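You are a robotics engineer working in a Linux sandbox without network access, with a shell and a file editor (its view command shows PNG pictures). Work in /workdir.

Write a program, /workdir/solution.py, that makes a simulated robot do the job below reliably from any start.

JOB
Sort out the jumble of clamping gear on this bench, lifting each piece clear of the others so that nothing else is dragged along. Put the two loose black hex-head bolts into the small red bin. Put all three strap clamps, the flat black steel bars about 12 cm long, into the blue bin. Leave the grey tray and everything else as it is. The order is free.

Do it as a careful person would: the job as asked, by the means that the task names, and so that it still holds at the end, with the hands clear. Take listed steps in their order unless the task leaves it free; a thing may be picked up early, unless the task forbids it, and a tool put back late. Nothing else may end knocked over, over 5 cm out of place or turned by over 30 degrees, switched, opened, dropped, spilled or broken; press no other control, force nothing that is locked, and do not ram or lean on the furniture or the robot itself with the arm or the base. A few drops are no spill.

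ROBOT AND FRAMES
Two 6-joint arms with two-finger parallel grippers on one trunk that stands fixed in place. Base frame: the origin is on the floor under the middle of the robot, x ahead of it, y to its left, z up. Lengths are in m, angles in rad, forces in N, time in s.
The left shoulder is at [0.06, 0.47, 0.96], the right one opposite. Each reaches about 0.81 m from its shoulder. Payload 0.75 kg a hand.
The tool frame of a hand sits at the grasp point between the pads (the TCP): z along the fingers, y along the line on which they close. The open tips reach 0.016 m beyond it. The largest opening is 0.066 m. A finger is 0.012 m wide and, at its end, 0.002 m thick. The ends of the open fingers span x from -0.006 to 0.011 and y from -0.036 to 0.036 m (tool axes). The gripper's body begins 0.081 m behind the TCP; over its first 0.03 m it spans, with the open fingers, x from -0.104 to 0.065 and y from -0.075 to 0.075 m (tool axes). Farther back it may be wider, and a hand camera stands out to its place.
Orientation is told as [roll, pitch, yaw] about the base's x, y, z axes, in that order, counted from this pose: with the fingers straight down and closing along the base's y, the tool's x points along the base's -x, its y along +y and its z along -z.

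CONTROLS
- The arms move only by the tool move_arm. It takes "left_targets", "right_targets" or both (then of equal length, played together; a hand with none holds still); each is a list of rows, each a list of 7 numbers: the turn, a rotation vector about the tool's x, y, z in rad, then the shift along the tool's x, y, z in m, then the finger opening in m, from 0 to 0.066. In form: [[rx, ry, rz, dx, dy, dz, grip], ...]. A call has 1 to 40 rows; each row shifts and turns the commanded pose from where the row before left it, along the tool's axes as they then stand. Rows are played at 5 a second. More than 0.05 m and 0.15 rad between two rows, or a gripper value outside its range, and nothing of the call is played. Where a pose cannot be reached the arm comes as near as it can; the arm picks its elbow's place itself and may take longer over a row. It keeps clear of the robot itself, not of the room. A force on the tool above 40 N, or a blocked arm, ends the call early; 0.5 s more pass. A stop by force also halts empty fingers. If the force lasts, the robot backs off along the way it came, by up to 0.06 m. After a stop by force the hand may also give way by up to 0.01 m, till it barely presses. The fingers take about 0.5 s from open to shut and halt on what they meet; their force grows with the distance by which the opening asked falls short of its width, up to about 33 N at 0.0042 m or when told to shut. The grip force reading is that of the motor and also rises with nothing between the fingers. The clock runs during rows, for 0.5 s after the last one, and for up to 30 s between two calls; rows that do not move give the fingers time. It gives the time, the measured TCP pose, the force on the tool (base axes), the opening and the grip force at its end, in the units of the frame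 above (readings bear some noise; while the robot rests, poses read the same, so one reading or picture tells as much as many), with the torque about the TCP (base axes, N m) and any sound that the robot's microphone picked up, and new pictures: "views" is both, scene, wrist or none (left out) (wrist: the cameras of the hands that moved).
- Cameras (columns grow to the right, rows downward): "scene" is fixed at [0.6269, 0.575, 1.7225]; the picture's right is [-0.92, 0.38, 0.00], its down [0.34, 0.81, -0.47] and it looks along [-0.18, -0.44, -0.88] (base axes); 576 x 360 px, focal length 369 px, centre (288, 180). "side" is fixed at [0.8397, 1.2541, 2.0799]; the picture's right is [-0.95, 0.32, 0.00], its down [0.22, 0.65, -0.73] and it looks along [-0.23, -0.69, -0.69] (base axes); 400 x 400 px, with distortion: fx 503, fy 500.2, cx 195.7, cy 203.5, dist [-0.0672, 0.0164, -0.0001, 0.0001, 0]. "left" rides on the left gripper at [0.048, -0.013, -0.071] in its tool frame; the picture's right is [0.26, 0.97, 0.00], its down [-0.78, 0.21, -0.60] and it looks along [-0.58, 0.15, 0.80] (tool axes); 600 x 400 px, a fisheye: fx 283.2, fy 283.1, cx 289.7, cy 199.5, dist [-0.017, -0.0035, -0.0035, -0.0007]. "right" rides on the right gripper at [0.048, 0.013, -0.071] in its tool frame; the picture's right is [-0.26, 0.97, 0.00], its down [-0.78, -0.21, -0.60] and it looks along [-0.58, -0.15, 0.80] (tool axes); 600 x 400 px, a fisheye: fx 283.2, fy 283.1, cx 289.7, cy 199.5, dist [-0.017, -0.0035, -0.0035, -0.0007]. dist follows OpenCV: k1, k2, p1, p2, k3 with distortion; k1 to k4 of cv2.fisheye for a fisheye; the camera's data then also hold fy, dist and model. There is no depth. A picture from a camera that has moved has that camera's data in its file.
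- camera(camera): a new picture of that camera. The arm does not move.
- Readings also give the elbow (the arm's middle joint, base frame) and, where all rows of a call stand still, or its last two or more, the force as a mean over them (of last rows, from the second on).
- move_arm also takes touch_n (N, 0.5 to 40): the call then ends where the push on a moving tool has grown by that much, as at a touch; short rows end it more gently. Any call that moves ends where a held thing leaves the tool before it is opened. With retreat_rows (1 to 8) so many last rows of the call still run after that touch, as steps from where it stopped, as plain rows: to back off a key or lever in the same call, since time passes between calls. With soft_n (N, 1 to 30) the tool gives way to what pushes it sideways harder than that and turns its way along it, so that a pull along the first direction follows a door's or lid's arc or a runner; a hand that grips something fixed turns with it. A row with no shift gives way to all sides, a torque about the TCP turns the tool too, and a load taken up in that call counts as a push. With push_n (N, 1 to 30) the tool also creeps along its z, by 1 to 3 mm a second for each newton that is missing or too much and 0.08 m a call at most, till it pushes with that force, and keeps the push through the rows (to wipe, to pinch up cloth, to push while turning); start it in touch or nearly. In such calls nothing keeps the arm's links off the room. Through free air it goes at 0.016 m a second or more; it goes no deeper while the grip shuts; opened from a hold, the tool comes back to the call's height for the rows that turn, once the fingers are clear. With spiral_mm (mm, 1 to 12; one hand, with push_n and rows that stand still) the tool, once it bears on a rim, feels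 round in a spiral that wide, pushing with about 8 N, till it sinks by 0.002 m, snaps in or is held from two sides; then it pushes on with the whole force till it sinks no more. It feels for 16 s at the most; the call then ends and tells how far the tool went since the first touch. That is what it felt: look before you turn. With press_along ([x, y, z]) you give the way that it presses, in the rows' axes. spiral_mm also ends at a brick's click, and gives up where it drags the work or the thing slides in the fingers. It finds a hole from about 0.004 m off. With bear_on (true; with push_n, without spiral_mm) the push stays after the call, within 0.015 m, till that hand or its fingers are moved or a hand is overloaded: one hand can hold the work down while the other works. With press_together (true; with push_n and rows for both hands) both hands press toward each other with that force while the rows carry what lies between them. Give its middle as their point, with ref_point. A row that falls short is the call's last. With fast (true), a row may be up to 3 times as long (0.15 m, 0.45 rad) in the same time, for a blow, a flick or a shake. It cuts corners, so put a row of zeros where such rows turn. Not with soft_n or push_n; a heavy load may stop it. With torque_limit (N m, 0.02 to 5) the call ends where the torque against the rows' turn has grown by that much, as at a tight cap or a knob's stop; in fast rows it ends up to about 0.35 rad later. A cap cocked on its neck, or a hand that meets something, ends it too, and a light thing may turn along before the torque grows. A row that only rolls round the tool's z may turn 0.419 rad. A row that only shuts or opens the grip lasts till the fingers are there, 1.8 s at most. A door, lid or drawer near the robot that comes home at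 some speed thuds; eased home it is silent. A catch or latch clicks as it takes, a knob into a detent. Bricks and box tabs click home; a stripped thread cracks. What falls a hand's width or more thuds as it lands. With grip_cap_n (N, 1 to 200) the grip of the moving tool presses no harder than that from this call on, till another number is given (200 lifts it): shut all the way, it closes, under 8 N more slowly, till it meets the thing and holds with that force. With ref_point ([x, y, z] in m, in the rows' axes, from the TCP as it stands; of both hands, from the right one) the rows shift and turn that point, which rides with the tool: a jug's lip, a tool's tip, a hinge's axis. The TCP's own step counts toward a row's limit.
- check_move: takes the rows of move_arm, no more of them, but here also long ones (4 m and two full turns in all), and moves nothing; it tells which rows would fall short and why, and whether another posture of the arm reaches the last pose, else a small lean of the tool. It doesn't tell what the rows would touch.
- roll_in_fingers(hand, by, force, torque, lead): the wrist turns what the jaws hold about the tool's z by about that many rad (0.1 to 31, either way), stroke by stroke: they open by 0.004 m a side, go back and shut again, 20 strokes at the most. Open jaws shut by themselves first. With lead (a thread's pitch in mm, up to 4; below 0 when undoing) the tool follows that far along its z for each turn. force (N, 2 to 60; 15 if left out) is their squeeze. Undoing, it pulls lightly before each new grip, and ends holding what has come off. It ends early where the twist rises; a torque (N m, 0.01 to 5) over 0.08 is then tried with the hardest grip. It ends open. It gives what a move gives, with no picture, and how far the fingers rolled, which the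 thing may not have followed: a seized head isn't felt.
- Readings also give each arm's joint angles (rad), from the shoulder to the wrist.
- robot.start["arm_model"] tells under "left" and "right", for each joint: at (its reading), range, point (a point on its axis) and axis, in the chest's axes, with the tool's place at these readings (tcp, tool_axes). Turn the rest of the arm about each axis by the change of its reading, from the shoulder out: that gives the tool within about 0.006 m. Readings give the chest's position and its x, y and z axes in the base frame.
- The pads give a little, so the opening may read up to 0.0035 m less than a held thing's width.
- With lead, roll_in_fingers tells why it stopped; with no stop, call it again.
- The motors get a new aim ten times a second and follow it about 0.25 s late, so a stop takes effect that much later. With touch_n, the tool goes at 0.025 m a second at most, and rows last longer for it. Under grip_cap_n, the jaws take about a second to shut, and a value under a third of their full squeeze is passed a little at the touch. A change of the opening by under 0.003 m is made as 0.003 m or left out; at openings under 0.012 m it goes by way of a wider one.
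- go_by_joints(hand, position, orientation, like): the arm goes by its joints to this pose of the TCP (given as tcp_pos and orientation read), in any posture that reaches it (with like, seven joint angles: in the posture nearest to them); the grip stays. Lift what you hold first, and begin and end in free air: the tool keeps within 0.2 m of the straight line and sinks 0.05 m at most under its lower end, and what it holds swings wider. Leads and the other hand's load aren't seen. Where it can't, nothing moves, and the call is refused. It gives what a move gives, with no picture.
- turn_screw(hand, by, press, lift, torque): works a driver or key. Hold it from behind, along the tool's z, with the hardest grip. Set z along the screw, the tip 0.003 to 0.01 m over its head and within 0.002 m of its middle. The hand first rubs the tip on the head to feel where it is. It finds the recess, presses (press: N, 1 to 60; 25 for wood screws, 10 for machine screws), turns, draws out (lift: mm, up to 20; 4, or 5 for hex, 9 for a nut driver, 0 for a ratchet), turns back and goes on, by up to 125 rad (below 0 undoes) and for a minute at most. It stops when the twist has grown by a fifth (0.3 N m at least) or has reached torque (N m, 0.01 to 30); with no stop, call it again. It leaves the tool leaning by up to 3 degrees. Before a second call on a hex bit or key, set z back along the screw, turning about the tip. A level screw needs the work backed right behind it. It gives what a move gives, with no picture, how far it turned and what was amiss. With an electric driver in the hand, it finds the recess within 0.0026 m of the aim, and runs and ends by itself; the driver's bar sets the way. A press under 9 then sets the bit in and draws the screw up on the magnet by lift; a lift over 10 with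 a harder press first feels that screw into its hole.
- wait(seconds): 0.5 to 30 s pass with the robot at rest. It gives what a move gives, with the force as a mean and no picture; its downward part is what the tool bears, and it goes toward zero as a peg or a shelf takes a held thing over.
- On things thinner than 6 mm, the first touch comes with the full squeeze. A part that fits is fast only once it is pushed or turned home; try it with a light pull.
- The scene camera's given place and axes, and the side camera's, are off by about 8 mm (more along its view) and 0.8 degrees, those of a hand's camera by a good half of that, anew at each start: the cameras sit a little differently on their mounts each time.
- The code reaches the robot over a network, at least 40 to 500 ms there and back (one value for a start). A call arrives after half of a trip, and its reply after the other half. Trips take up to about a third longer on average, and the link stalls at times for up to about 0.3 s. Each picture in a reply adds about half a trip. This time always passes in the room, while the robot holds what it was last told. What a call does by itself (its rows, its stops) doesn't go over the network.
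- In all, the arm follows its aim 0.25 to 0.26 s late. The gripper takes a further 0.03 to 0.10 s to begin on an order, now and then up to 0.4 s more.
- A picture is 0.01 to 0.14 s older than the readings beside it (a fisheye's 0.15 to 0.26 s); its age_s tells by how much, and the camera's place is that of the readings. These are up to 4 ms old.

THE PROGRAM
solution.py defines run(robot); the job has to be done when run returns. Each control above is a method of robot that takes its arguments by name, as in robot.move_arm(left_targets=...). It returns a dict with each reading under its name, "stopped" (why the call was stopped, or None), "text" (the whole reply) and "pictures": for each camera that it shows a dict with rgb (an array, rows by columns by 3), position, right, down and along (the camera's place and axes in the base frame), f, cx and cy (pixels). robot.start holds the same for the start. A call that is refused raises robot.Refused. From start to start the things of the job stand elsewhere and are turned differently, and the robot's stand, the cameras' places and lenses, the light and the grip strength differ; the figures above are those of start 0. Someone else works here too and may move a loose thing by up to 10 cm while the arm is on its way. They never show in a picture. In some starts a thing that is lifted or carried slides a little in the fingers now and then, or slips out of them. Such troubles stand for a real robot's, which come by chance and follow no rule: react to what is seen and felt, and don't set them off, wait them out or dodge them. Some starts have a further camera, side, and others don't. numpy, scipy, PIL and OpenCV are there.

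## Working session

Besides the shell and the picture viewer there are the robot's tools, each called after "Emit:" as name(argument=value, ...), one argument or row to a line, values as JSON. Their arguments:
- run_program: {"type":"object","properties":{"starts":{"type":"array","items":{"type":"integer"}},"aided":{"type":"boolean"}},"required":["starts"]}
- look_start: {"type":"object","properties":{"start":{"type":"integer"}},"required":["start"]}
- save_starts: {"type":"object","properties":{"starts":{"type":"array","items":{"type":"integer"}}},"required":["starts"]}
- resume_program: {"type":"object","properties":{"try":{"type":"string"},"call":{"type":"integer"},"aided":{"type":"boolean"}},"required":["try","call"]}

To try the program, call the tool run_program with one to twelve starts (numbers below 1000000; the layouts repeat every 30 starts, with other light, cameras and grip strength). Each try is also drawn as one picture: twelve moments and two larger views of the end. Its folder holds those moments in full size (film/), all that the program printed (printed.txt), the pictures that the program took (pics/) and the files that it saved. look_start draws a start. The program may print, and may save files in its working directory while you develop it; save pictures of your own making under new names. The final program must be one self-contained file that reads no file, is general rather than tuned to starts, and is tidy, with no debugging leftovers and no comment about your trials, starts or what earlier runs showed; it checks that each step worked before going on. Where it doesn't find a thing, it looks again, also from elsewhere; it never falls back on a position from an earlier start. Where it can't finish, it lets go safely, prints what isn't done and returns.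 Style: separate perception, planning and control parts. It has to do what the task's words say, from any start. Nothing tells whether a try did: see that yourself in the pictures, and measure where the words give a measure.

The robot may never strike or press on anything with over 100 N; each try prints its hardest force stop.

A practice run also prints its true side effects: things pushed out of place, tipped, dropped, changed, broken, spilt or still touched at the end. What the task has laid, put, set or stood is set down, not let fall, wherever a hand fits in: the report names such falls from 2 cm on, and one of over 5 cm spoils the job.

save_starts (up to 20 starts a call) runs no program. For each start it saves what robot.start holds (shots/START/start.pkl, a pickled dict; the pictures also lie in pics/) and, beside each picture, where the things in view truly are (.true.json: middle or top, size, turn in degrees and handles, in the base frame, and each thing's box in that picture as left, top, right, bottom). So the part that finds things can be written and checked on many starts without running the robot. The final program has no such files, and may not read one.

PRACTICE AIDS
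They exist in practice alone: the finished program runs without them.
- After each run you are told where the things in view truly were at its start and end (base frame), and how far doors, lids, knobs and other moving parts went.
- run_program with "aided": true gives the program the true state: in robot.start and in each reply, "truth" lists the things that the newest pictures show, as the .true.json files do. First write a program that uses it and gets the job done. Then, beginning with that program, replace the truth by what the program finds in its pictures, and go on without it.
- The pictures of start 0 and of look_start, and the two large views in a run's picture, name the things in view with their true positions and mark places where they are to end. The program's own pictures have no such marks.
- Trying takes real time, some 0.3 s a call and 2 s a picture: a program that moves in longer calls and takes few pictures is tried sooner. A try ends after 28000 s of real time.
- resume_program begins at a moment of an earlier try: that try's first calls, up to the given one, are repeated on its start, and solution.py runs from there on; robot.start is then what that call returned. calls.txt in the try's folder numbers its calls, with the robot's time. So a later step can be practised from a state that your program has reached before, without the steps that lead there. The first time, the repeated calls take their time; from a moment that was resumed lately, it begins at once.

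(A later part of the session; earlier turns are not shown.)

```bash
cd /workdir; wc -l src/* dev/*.py
```

```text
     9 src/00_head.py
   135 src/10_geometry.py
   127 src/20_models.py
   180 src/30_view.py
   105 src/40_estimate.py
   109 src/60_arm.py
   250 src/65_plan.py
    28 dev/base_explore.py
    34 dev/cam.py
    60 dev/exp2.py
    20 dev/exp3.py
    63 dev/fingerfit.py
    23 dev/fingerfit0.py
    14 dev/mont.py
    40 dev/shapefit.py
   927 dev/sol.py
    21 dev/t1.py
    42 dev/t2.py
    20 dev/t3.py
    15 dev/t4.py
    28 dev/tools.py
    20 dev/truecam.py
     8 dev/truth.py
    17 dev/truthmodels.py
  2295 total
```

```bash
cd /workdir; cat src/00_head.py src/10_geometry.py src/20_models.py
```

```text
"""Sorts strap clamps and bolts from a tray into their bins."""
import itertools
from functools import cached_property

import cv2
import numpy as np
from scipy.ndimage import minimum_filter1d
from scipy.spatial import ConvexHull
from scipy.spatial.transform import Rotation
# --------------------------------------------------------------------------------------
# Geometry
# --------------------------------------------------------------------------------------

UP = np.array([0.0, 0.0, 1.0])
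FINGERS_DOWN = np.diag([-1.0, 1.0, -1.0])


def unit(v):
    return v / (np.linalg.norm(v, axis=-1, keepdims=True) + 1e-12)


def turn(vectors):
    vectors = np.asarray(vectors, float)
    return Rotation.from_rotvec(vectors.reshape(-1, 3)).as_matrix().reshape(vectors.shape + (3,))


def about(axis, angles):
    """Turns about the x, y or z axis, given by its number."""
    axes, i, j = np.zeros(np.shape(angles) + (3, 3)), (axis + 1) % 3, (axis + 2) % 3
    axes[..., axis, axis] = 1.0
    axes[..., i, i] = axes[..., j, j] = np.cos(angles)
    axes[..., j, i], axes[..., i, j] = np.sin(angles), -np.sin(angles)
    return axes


def turn_vector(matrix):
    return Rotation.from_matrix(matrix).as_rotvec()


def make_pose(position=(0.0, 0.0, 0.0), axes=np.eye(3)):
    """A 4 x 4 pose, or a stack of them."""
    position = np.asarray(position, float)
    pose = np.zeros(np.broadcast_shapes(position.shape[:-1], np.shape(axes)[:-2]) + (4, 4))
    pose[..., :3, :3], pose[..., :3, 3], pose[..., 3, 3] = axes, position, 1.0
    return pose


def inverse(pose):
    return np.linalg.inv(pose)


def carry(pose, points):
    """Points of a frame, told in the frame in which its pose (or stack of poses) is given."""
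    return points @ np.swapaxes(pose[..., :3, :3], -1, -2) + pose[..., None, :3, 3]


def nudged(pose, twist):
    """The pose shifted by twist[:3] and turned about its own origin by twist[3:]."""
    twist = np.asarray(twist, float)
    return make_pose(pose[..., :3, 3] + twist[..., :3], turn(twist[..., 3:]) @ pose[..., :3, :3])


def shifted(pose, shift):
    return make_pose(pose[..., :3, 3] + shift, pose[..., :3, :3])


def twist_between(a, b):
    return np.r_[b[:3, 3] - a[:3, 3], turn_vector(b[:3, :3] @ a[:3, :3].T)]


def gap_between(a, b):
    """Distance and angle from one pose to another."""
    twist = twist_between(a, b)
    return np.linalg.norm(twist[:3]), np.linalg.norm(twist[3:])


def box(xs, ys, zs):
    return np.array(list(itertools.product(xs, ys, zs)), float)


class Solid:
    """A convex body."""

    def __init__(self, corners):
        self.corners = np.asarray(corners, float)
        self.hull = ConvexHull(self.corners)
        planes = np.unique(self.hull.equations.round(6), axis=0)
        self.normals, self.offsets = planes[:, :3], planes[:, 3]

    def distance(self, points):
        """How far points lie outside at least; below zero inside."""
        return (self.normals @ points.T + self.offsets[:, None]).max(0)

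    def hides(self, eye, points, grown=0.0):
        """Whether the body lies between the eye and each of the points."""
        height = self.normals @ eye + self.offsets - grown
        slope = (points - eye) @ self.normals.T
        cross = -height / np.where(np.abs(slope) < 1e-9, 1e-9, slope)
        enter = np.where(slope <= -1e-9, cross, 0.0).max(-1)
        leave = np.where(slope > -1e-9, cross, 1.0).min(-1)
        return np.maximum(enter, 0.0) < np.minimum(leave, 1.0)

    def edges(self):
        """Each edge's two ends and the normals of its two faces."""
        hull = self.hull
        for i, others in enumerate(hull.neighbors):
            for k, j in enumerate(others):
                n, m = hull.equations[i, :3], hull.equations[j, :3]
                if j > i and n @ m < 0.9999:
                    a, b = self.corners[np.delete(hull.simplices[i], k)]
                    yield a, b, n, m


class Shape:
    """Convex solids, with points along the edges by which the shape is seen.

    An edge with the same normal for both faces is a line drawn on that face.
    tint names the measure of colour that is higher on the shape than around it, if any is.
    A hand has to stay out of the shape's bulk, and likes to keep its margin from it.
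    """

    def __init__(self, solids, spacing, tint=None, edges=None):
        self.solids, self.tint = [Solid(s) for s in solids], tint
        if edges is None:
            edges = [edge for solid in self.solids for edge in solid.edges()]
        rows = []
        for a, b, n, m in edges:
            a, b = np.asarray(a, float), np.asarray(b, float)
            count = max(1, round(np.linalg.norm(b - a) / spacing))
            rows += [[a + (b - a) * (i + 0.5) / count, unit(b - a), n, m] for i in range(count)]
        self.points, self.tangents, *self.faces = np.array(rows, float).transpose(1, 0, 2)
        likeness = (self.faces[0] * self.faces[1]).sum(1)
        self.sharp = (likeness < 0.4) | (likeness > 0.9999)
        self.corners = np.vstack([solid.corners for solid in self.solids] or [self.points])
        self.low, self.high = self.corners.min(0), self.corners.max(0)
        self.bulk, self.margin = self, 0.008

    def distance(self, points, most):
        """How far points lie outside the shape, up to `most`."""
        near = np.abs(points - (self.low + self.high) / 2) < (self.high - self.low) / 2 + most
        near = near[..., 0] & near[..., 1] & near[..., 2]
        distances, close = np.full(near.shape, most), points[near]
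        distances[near] = np.min([solid.distance(close) for solid in self.solids], 0, initial=most)
        return distances
# --------------------------------------------------------------------------------------
# Shapes of the things and of the hand
# --------------------------------------------------------------------------------------

BENCH_TOP = 0.776
BENCH_HALF = (0.28, 0.45)
WALL = 0.0034  # from a bin's outline to its inner face
LIP = 0.0038  # how far its rim stands out
FLOOR = 0.0035
FULL_OPENING = 0.066


def prism(profile, ys):
    """The corners of a profile in the x-z plane, drawn out along y."""
    return [(x, y, z) for x, z in profile for y in ys]


def ring(radius, count, phase=0.0):
    angles = phase + np.arange(count) * 2 * np.pi / count
    return radius * np.c_[np.cos(angles), np.sin(angles)]


def rectangle(half_x, half_y):
    """Each side's two ends and its outward normal, at height zero."""
    corners = np.array([(1, -1, 0), (1, 1, 0), (-1, 1, 0), (-1, -1, 0)]) * [half_x, half_y, 0]
    return [(a, b, unit(a + b)) for a, b in zip(corners, np.roll(corners, -1, 0))]


def bench_shape():
    """The slotted top, with its origin in the middle of its surface."""
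    half_x, half_y = BENCH_HALF
    edges = [(a, b, UP, UP) for a, b, _ in rectangle(half_x, half_y)]
    for slot, side in itertools.product((-0.14, 0.0, 0.14), (-1, 1)):
        x = slot + side * 0.0057
        edges.append(((x, -half_y, 0), (x, half_y, 0), UP, (side * 0.05, 0, -1)))
    return Shape([], 0.02, "dark", edges)


def bin_shape(length, width, height, tint):
    """An open box, with its origin under the middle of its floor."""
    x, y, top = length / 2, width / 2, height * UP
    solids, edges = [box((-x + WALL, x - WALL), (-y + WALL, y - WALL), (-0.002, 0.001))], []
    for (a, b, out), (c, d, _), (e, f, _) in zip(
            *(rectangle(x - inset, y - inset) for inset in (-LIP, WALL, 0.001))):
        solids.append([c, d, e, f] + [corner + top for corner in (a, b, c, d)])
        back = unit(a - b)
        edges += [(a + top, b + top, UP, out), (c + top, d + top, UP, UP), (e, f, out, -UP),
                  (e, e + top, out, back), (c + FLOOR * UP, d + FLOOR * UP, -out, -out)]
    shape = Shape(solids, length / 22, tint, edges)
    shape.half, shape.height = np.array([x, y]), height
    return shape


def beam_shape():
    """A tapping arm's white beam, along x, with its origin at the foot of its column."""
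    stations = [(-0.05, 0.015, 0.36), (-0.035, 0.036, 0.36), (0.0, 0.047, 0.365),
                (0.06, 0.046, 0.399), (0.42, 0.044, 0.399), (0.56, 0.039, 0.374),
                (0.588, 0.027, 0.374), (0.598, 0.01, 0.374)]
    corners = [(x, side * y, z) for x, y, top in stations for side in (-1, 1) for z in (0.241, top)]
    edges = list(Solid(corners).edges())
    face = np.array([0.0, -1.0, 0.0])
    screen = prism([(0.063, 0.285), (0.266, 0.285), (0.266, 0.39), (0.063, 0.39)], [-0.048])
    edges += [(a, b, face, face) for a, b in zip(screen, np.roll(screen, -1, 0))]
    shape = Shape([corners], 0.025, "light", edges)
    column = [(x, y, z) for x, y in ring(0.06, 10) for z in (0.0, 0.24)]
    with_fittings = [(x * 1.006, side * (y + 0.004), z)
                     for x, y, _ in stations for side in (-1, 1) for z in (0.239, 0.8)]
    shape.bulk, shape.margin = Shape([column, with_fittings], 0.1), 0.03
    return shape


def clamp_shape():
    """A strap clamp standing on its straight edge, nose along x, about its centre of mass."""
    profile = np.array([(-0.062, 0.0), (0.062, 0.0), (0.062, 0.0222), (0.0335, 0.0338),
                        (-0.0195, 0.0396), (-0.062, 0.034)]) - (-0.0025, 0.0175)
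    shape = Shape([prism(profile, (-0.01, 0.01))], 0.005, "dark")
    shape.waist, shape.heavy = box([0.0], (-0.01, 0.01), (-0.0175, 0.0203)), True
    return shape


def bolt_shape():
    """A hex-head bolt pointing along x, about its centre of mass."""
    head = [(x, y, z) for x in (-0.023, -0.013) for y, z in ring(0.0134, 6)]
    shank = [(x, y, z) for x in (-0.0135, 0.037) for y, z in ring(0.0075, 10)]
    shape = Shape([head, shank], 0.004, "dark")
    shape.waist, shape.heavy = box([0.005], (-0.0075, 0.0075), (-0.0075, 0.0075)), False
    return shape


def finger_shape(opening):
    """Both fingers in the tool's frame, as the hand's camera sees them."""
    solids, edges = [], []
    for side in (-1, 1):
        def at(*points):
            return (np.array(points) * 1e-3 + (0, opening / 2, 0)) * (1, side, 1)

        tip_top, tip_low, tip_back = (8.3, 0.1, 15.7), (-1.2, -0.3, 14.8), (7.8, 1.6, 17.1)
        knee, knee_back, heel = (18.4, 6.1, -38.6), (19, 24.8, -38), (-24.5, 6.2, -49.9)
        window = (2, 1.7, -2.2)
        face = (0, -side, -0.1)
        edges += [(*at(tip_top, tip_low), face, (0, 0, 1)),
                  (*at(tip_low, heel), face, (-1, 0, 0.3)),
                  (*at(tip_back, knee_back), (1, 0, 0), (0, side, 0.4)),
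                  (*at(tip_top, knee), face, face),
                  (*at(window, (10.6, 6.1, -45.5)), face, face),
                  (*at(window, (-17.2, 6.9, -56.3)), face, face)]
        shoulder = [(19, -39), (27, -47), (28, -55), (24, -62), (-28, -62), (-26, -50)]
        solids += [at(tip_top, tip_low, tip_back, knee, knee_back, heel, (-24, 28, -50)),
                   at(*prism(shoulder, (6, 31))),
                   at(*box((-28, 23), (7, 40), (-62, -90)))]
    return Shape(solids, 0.003, "dark", edges)


def hand_shape():
    """The rail, both cameras and the wrist, in the tool's frame."""
    spare_camera = [(-0.04, -0.115), (-0.102, -0.095), (-0.112, -0.117), (-0.075, -0.135), (-0.04, -0.13)]
    return Shape([box((-0.04, 0.02), (-0.06, 0.06), (-0.081, -0.125)),
                  prism(spare_camera, (-0.022, 0.022)),
                  prism([(0.039, -0.077), (0.055, -0.066), (0.065, -0.081), (0.049, -0.093)], (-0.024, 0.024)),
                  box((-0.03, 0.03), (-0.035, 0.035), (-0.125, -0.225))], 0.011)


HAND, FINGER = hand_shape(), Shape([solid.corners for solid in finger_shape(0.0).solids[3:]], 0.009)
BENCH, BEAM, CLAMP, BOLT = bench_shape(), beam_shape(), clamp_shape(), bolt_shape()
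TRAY = bin_shape(0.252, 0.182, 0.035, None)
RED_BIN = bin_shape(0.132, 0.102, 0.060, "red")
BLUE_BIN = bin_shape(0.212, 0.157, 0.072, "blue")
```

```bash
cd /workdir; cat src/30_view.py src/40_estimate.py
```

```text
# --------------------------------------------------------------------------------------
# Perception: pictures and edges
# --------------------------------------------------------------------------------------

TINTS = {"dark": [-1, 0, 0], "light": [1, 0, 0], "blue": [0, 1.4, 0], "red": [0, 0, 1.4]}
DIRECTIONS = 12
FISHEYE_RADIUS = 298


def sample(image, pixels):
    """The image's values at an array of (column, row) places."""
    flat = np.clip(pixels.reshape(-1, 2), -1e4, 1e4).astype(np.float32)
    padded = np.concatenate([flat, np.zeros((1024 - len(flat) % 1024, 2), np.float32)])
    values = cv2.remap(image, padded.reshape(-1, 1024, 2), None, cv2.INTER_LINEAR,
                       borderMode=cv2.BORDER_REPLICATE)
    values = values.reshape(len(padded), *image.shape[2:])[:len(flat)]
    return values.reshape(pixels.shape[:-1] + image.shape[2:])


class View:
    """One picture and its lens. Points are given in the camera's frame."""

    def __init__(self, picture):
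        self.rgb = np.asarray(picture["rgb"], np.uint8)
        axes = np.array([picture["right"], picture["down"], picture["along"]], float).T
        self.given_pose = make_pose(picture["position"], Rotation.from_matrix(axes).as_matrix())
        self.pose = self.given_pose
        self.focal = np.array([picture["f"], picture.get("fy", picture["f"])])
        self.centre = np.array([picture["cx"], picture["cy"]])
        self.fisheye = picture.get("model") == "fisheye"
        self.dist = np.asarray(picture.get("dist", np.zeros(5)), float)
        rows, columns = self.rgb.shape[:2]
        self.grid = np.dstack(np.meshgrid(np.arange(columns), np.arange(rows)))
        self.lens_area = np.zeros((rows, columns), bool)
        self.lens_area[3:-3, 3:-3] = True
        if self.fisheye:
            self.lens_area &= np.linalg.norm(self.grid - self.centre, axis=2) < FISHEYE_RADIUS
        self.clear = self.lens_area

    def pixels(self, points):
        k = self.dist
        if self.fisheye:
            off_axis = np.hypot(points[..., :1], points[..., 1:2]) + 1e-12
            angle = np.minimum(np.arctan2(off_axis, points[..., 2:]), 1.4)
            s = angle ** 2
            bent = angle * (1 + s * (k[0] + s * (k[1] + s * (k[2] + s * k[3]))))
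            return points[..., :2] * (bent / off_axis) * self.focal + self.centre
        plane = points[..., :2] / np.maximum(points[..., 2:], 1e-3)
        s = np.minimum((plane ** 2).sum(-1, keepdims=True), 1.0)
        return plane * (1 + s * (k[0] + s * (k[1] + s * k[4]))) * self.focal + self.centre

    def cells(self, pixels):
        rows, columns = self.clear.shape
        return (np.clip(pixels[..., 1] + 0.5, 0, rows - 1).astype(int),
                np.clip(pixels[..., 0] + 0.5, 0, columns - 1).astype(int))

    def shows(self, pixels):
        return self.clear[self.cells(pixels)]

    def cover(self, solids, pose, margin=0):
        """The pixels that solids cover, their pose being given in the camera's frame."""
        mask = np.zeros(self.clear.shape, np.uint8)
        steps = np.linspace(0, 1, 8, endpoint=False)[:, None]
        for solid in solids:
            faces = carry(pose, solid.corners)[solid.hull.simplices][:, :, None]
            rims = self.pixels(faces + (np.roll(faces, -1, 1) - faces) * steps)
            for rim in np.clip(rims, -3000, 3000).round().astype(np.int32):
                cv2.fillPoly(mask, [rim.reshape(-1, 2)], 1)
        disc = cv2.getStructuringElement(cv2.MORPH_ELLIPSE, (2 * margin + 1,) * 2)
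        return cv2.dilate(mask, disc) > 0

    @cached_property
    def layers(self):
        """Brightness, blueness and redness as logarithms, so that contrast ignores exposure."""
        r, g, b = cv2.split(cv2.GaussianBlur(self.rgb.astype(np.float32), (0, 0), 0.7) + 12)
        colour = np.dstack([np.log(2 * b / (r + g)), np.log(2 * r / (g + b))]) * 0.7
        return np.dstack([np.log((r + g + b) / 3), cv2.GaussianBlur(colour, (0, 0), 0.7)])

    @cached_property
    def edge_distances(self):
        """For each direction, how many pixels it is to an edge whose normal lies that way."""
        smooth = cv2.GaussianBlur(self.layers, (0, 0), 0.9 if self.fisheye else 0.4)
        dx, dy = (cv2.Sobel(smooth, cv2.CV_32F, i, 1 - i) / 8 for i in (1, 0))
        strongest = (dx ** 2 + dy ** 2).argmax(2)[..., None]
        dx, dy = (np.take_along_axis(d, strongest, 2)[..., 0] for d in (dx, dy))
        edges = cv2.Canny((dx * 1e4).astype(np.int16), (dy * 1e4).astype(np.int16),
                          130, 300, L2gradient=True) > 0
        way = np.arctan2(dy, dx) / np.pi * DIRECTIONS
        maps = []
        for k in range(DIRECTIONS):
            off = np.abs((way - k + DIRECTIONS / 2) % DIRECTIONS - DIRECTIONS / 2)
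            blank = ~(edges & (off < 1.1) & self.clear)
            maps.append(cv2.distanceTransform(blank.astype(np.uint8), cv2.DIST_L2, 3))
        return np.minimum(maps, 100.0)

    def edge_gaps(self, points, tangents):
        """Pixels from each model edge point to a like edge, and whether the point is in view."""
        pixels = self.pixels(points)
        along = self.pixels(points + 1e-3 * tangents) - pixels
        way = np.round(np.arctan2(along[..., 0], -along[..., 1]) / np.pi * DIRECTIONS)
        cells = self.cells(pixels)
        return self.edge_distances[(way.astype(int) % DIRECTIONS, *cells)], self.clear[cells]


class Outline:
    """The edge points of a shape that a view shows, given what stands in the way."""

    def __init__(self, view, shape, pose, others=()):
        self.view, self.tint = view, shape.tint
        eye = view.pose[:3, 3]
        sight = unit(shape.points - carry(inverse(pose), eye[None]))
        slants = [(face * sight).sum(1) for face in shape.faces]
        first, second = slants[0] < 0, slants[1] < 0
        border = first != second
        kept = border | (shape.sharp & (np.maximum(*slants) < -0.12))
        points = carry(pose, shape.points)
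        kept &= view.shows(view.pixels(carry(inverse(view.pose), points)))
        for (other, at), grown in [((shape, pose), -7e-4)] + [(o, 1e-3) for o in others]:
            index = np.flatnonzero(kept)
            local = carry(inverse(at), np.vstack([eye, points[index]]))
            for solid in other.solids:
                kept[index[solid.hides(local[0], local[1:], grown)]] = False
        self.points, self.border = points[kept], border[kept]
        self.tangents = shape.tangents[kept] @ pose[:3, :3].T
        outward = (shape.faces[0] + shape.faces[1])[kept] @ pose[:3, :3].T
        across = unit(np.cross(self.tangents, self.points - eye))
        self.across = across * np.where((across * outward).sum(1, keepdims=True) < 0, -1, 1)

    def match(self, reach):
        """Pairs each point with an edge of the picture some `reach` pixels from it at most."""
        view = self.view
        to_camera = inverse(view.pose)
        here, ahead, beside = (view.pixels(carry(to_camera, self.points + 1e-4 * step))
                               for step in (0.0, self.tangents, self.across))
        along = unit(ahead - here)
        normal = along[:, ::-1] * [1, -1]
        scale = ((beside - here) * normal).sum(1) / 1e-4
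        normal *= np.sign(scale)[:, None]
        self.pixels, self.normal, self.scale = here, normal, np.abs(scale) + 1e-9

        steps = np.arange(-int(2.5 * reach) - 3, int(2.5 * reach) + 4)
        places = (here[:, None, None] + normal[:, None, None] * steps[:, None, None]
                  + along[:, None, None] * np.array([-1.5, 0, 1.5])[:, None])
        profile = sample(view.layers, places).mean(2)
        fall = (profile[:, :-2] - profile[:, 2:]) / 2
        strength = np.linalg.norm(fall, axis=2)
        left, mid, right = strength[:, :-2], strength[:, 1:-1], strength[:, 2:]
        peak = (mid >= left) & (mid > right) & (mid > 0.014)
        quality = peak * mid / (mid + 0.04)
        if self.tint:
            expected = fall[:, 1:-1] @ TINTS[self.tint] > 0.25 * mid
            quality *= np.where(expected | ~self.border[:, None], 1.0, 0.3)
        offsets = steps[2:-2] + peak * 0.5 * (right - left) / np.maximum(2 * mid - left - right, 1e-9)
        best = np.arange(len(here)), (quality * np.exp(-0.5 * (offsets / reach) ** 2)).argmax(1)
        self.offsets, self.quality = offsets[best], quality[best]
        self.weights = (self.quality / (1 + (self.offsets / reach) ** 2) ** 2
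                        / ((0.8 * reach / self.scale) ** 2 + 0.001 ** 2))
        return self

    def equations(self, origin):
        """How each point crosses its edge as the shape is nudged about origin."""
        return np.hstack([self.across, np.cross(self.points - origin, self.across)])

    def hits(self):
        """For each point, from 0 to 1, how well the picture bears it out."""
        near = np.exp(-0.5 * (self.offsets / (0.9 + 4e-4 * self.scale)) ** 2)
        return near * np.minimum(self.quality / 0.45, 1.0)


def fit_pose(view, shape, pose, spread, others=(), reaches=(5, 3, 2, 1.5, 1.5)):
    """Pulls one shape onto the picture's edges; spread is its doubt in the six ways to move."""
    start = pose
    stiffness = np.diag(np.asarray(spread, float) ** -2)
    for reach in reaches:
        outline = Outline(view, shape, pose, others).match(reach)
        rows = outline.equations(pose[:3, 3])
        weighted = rows.T * outline.weights
        pull = weighted @ (outline.offsets / outline.scale) - stiffness @ twist_between(start, pose)
        pose = nudged(pose, np.linalg.solve(weighted @ rows + stiffness, pull))
    return pose, Outline(view, shape, pose, others).match(reaches[-1])
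# --------------------------------------------------------------------------------------
# Perception: one joint estimate of where cameras and things are
# --------------------------------------------------------------------------------------

def spread_of(shift, angle):
    return np.array([shift] * 3 + [angle] * 3)


def level_spread(shift, angle):
    """The doubt of a thing that rests on a level face."""
    return np.array([shift, shift, 1e-4, 1e-3, 1e-3, angle])


class Thing:
    def __init__(self, name, shape=None, pose=None):
        self.name, self.shape, self.pose = name, shape, pose


class Estimate:
    """A Kalman filter over the poses of things and cameras, fed with edges."""

    def __init__(self):
        self.slots, self.covariance = {}, np.zeros((0, 0))

    def place(self, thing, pose, spread):
        """Sets a thing's pose anew and forgets what was known of it."""
        if thing not in self.slots:
            self.slots[thing] = slice(len(self.covariance), len(self.covariance) + 6)
            self.covariance = np.pad(self.covariance, (0, 6))
        self.covariance[self.slots[thing]] = self.covariance[:, self.slots[thing]] = 0
        thing.pose = pose
        self.loosen(thing, spread)

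    def loosen(self, thing, spread):
        self.covariance[self.slots[thing], self.slots[thing]] += np.diag(np.square(spread))

    def doubt(self, thing):
        return self.covariance[self.slots[thing], self.slots[thing]]

    def aim(self, view, carrier, mount, outlines):
        """Searches the doubt of the camera's carrier for the pose that explains most edges."""
        points = np.vstack([o.points for o in outlines])
        tangents = np.vstack([o.tangents for o in outlines])
        if len(points) < 30:
            return carrier.pose
        random = np.random.default_rng(0)
        chosen = random.permutation(len(points))[:160]
        root = np.linalg.cholesky(self.doubt(carrier))
        draws = np.vstack([np.zeros(6), 1.2 * random.normal(size=(2500, 6))])
        for tolerance, scatter in ((5.0, 0.45), (3.5, 0.22), (2.5, 0.1), (2.0, 0.0)):
            poses = nudged(carrier.pose, draws @ root.T)
            to_camera = inverse(poses @ mount)
            gaps, shown = view.edge_gaps(carry(to_camera, points[chosen]),
                                         tangents[chosen] @ to_camera[:, :3, :3].swapaxes(1, 2))
            scores = np.where(shown, np.exp(-0.5 * (gaps / tolerance) ** 2), 0.3).mean(1)
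            order = np.argsort(0.002 * (draws ** 2).sum(1) - scores)[:25]
            parents = draws[order]
            draws = np.vstack([parents, parents.repeat(30, 0) + scatter * random.normal(size=(750, 6))])
        return poses[order[0]]

    def absorb(self, view, carrier, mount, first_guess, things, blockers):
        """Fits the camera and the things together to one picture."""
        before = {thing: thing.pose for thing in self.slots if thing.pose is not None}
        size = len(self.covariance)
        change = np.zeros(size)
        change[self.slots[carrier]] = twist_between(carrier.pose, first_guess)
        carrier.pose = first_guess
        for reach in (4, 3, 2, 1.5, 1.5) if view.fisheye else (2.5, 1.5, 1.2, 1.2):
            view.pose = carrier.pose @ mount
            firmness, pull = np.zeros((size, size)), np.zeros(size)
            for thing in things:
                outline = outline_of(view, thing, blockers).match(reach)
                rows = np.zeros((len(outline.points), size))
                rows[:, self.slots[thing]] = outline.equations(thing.pose[:3, 3])
                rows[:, self.slots[carrier]] = -outline.equations(carrier.pose[:3, 3])
                weighted = rows.T * outline.weights / 3
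                firmness += weighted @ rows
                pull += weighted @ (outline.offsets / outline.scale)
            covariance = np.linalg.solve(np.eye(size) + self.covariance @ firmness, self.covariance)
            change = covariance @ (pull + firmness @ change)
            for thing, pose in before.items():
                thing.pose = nudged(pose, change[self.slots[thing]])
        self.covariance = (covariance + covariance.T) / 2
        view.pose = carrier.pose @ mount


def outline_of(view, thing, blockers):
    others = [(b.shape, b.pose) for b in blockers if b is not thing]
    return Outline(view, thing.shape, thing.pose, others)


def find_mount(view, nominal, opening):
    """Where a hand's camera truly sits on the tool, from where it shows the fingers."""
    fingers = finger_shape(opening)
    view.pose = nominal
    outline = Outline(view, fingers, np.eye(4))
    steps = np.linspace(-0.016, 0.016, 19)
    shifts, to_camera = box(steps, steps, steps), inverse(nominal)
    gaps, shown = view.edge_gaps(carry(to_camera, outline.points[::3] + shifts[:, None]),
                                 outline.tangents[::3] @ to_camera[:3, :3].T)
    scores = (np.exp(-0.5 * (gaps / 3.5) ** 2) * shown).mean(1) - 200 * (shifts ** 2).sum(1)
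    fits = [fit_pose(view, fingers, make_pose(shifts[i]), spread_of(0.004, 0.006))
            for i in np.argsort(-scores)[:5]]
    pose, outline = max(fits, key=lambda fit: fit[1].hits().sum())
    return inverse(pose) @ nominal, outline.hits().mean()
```

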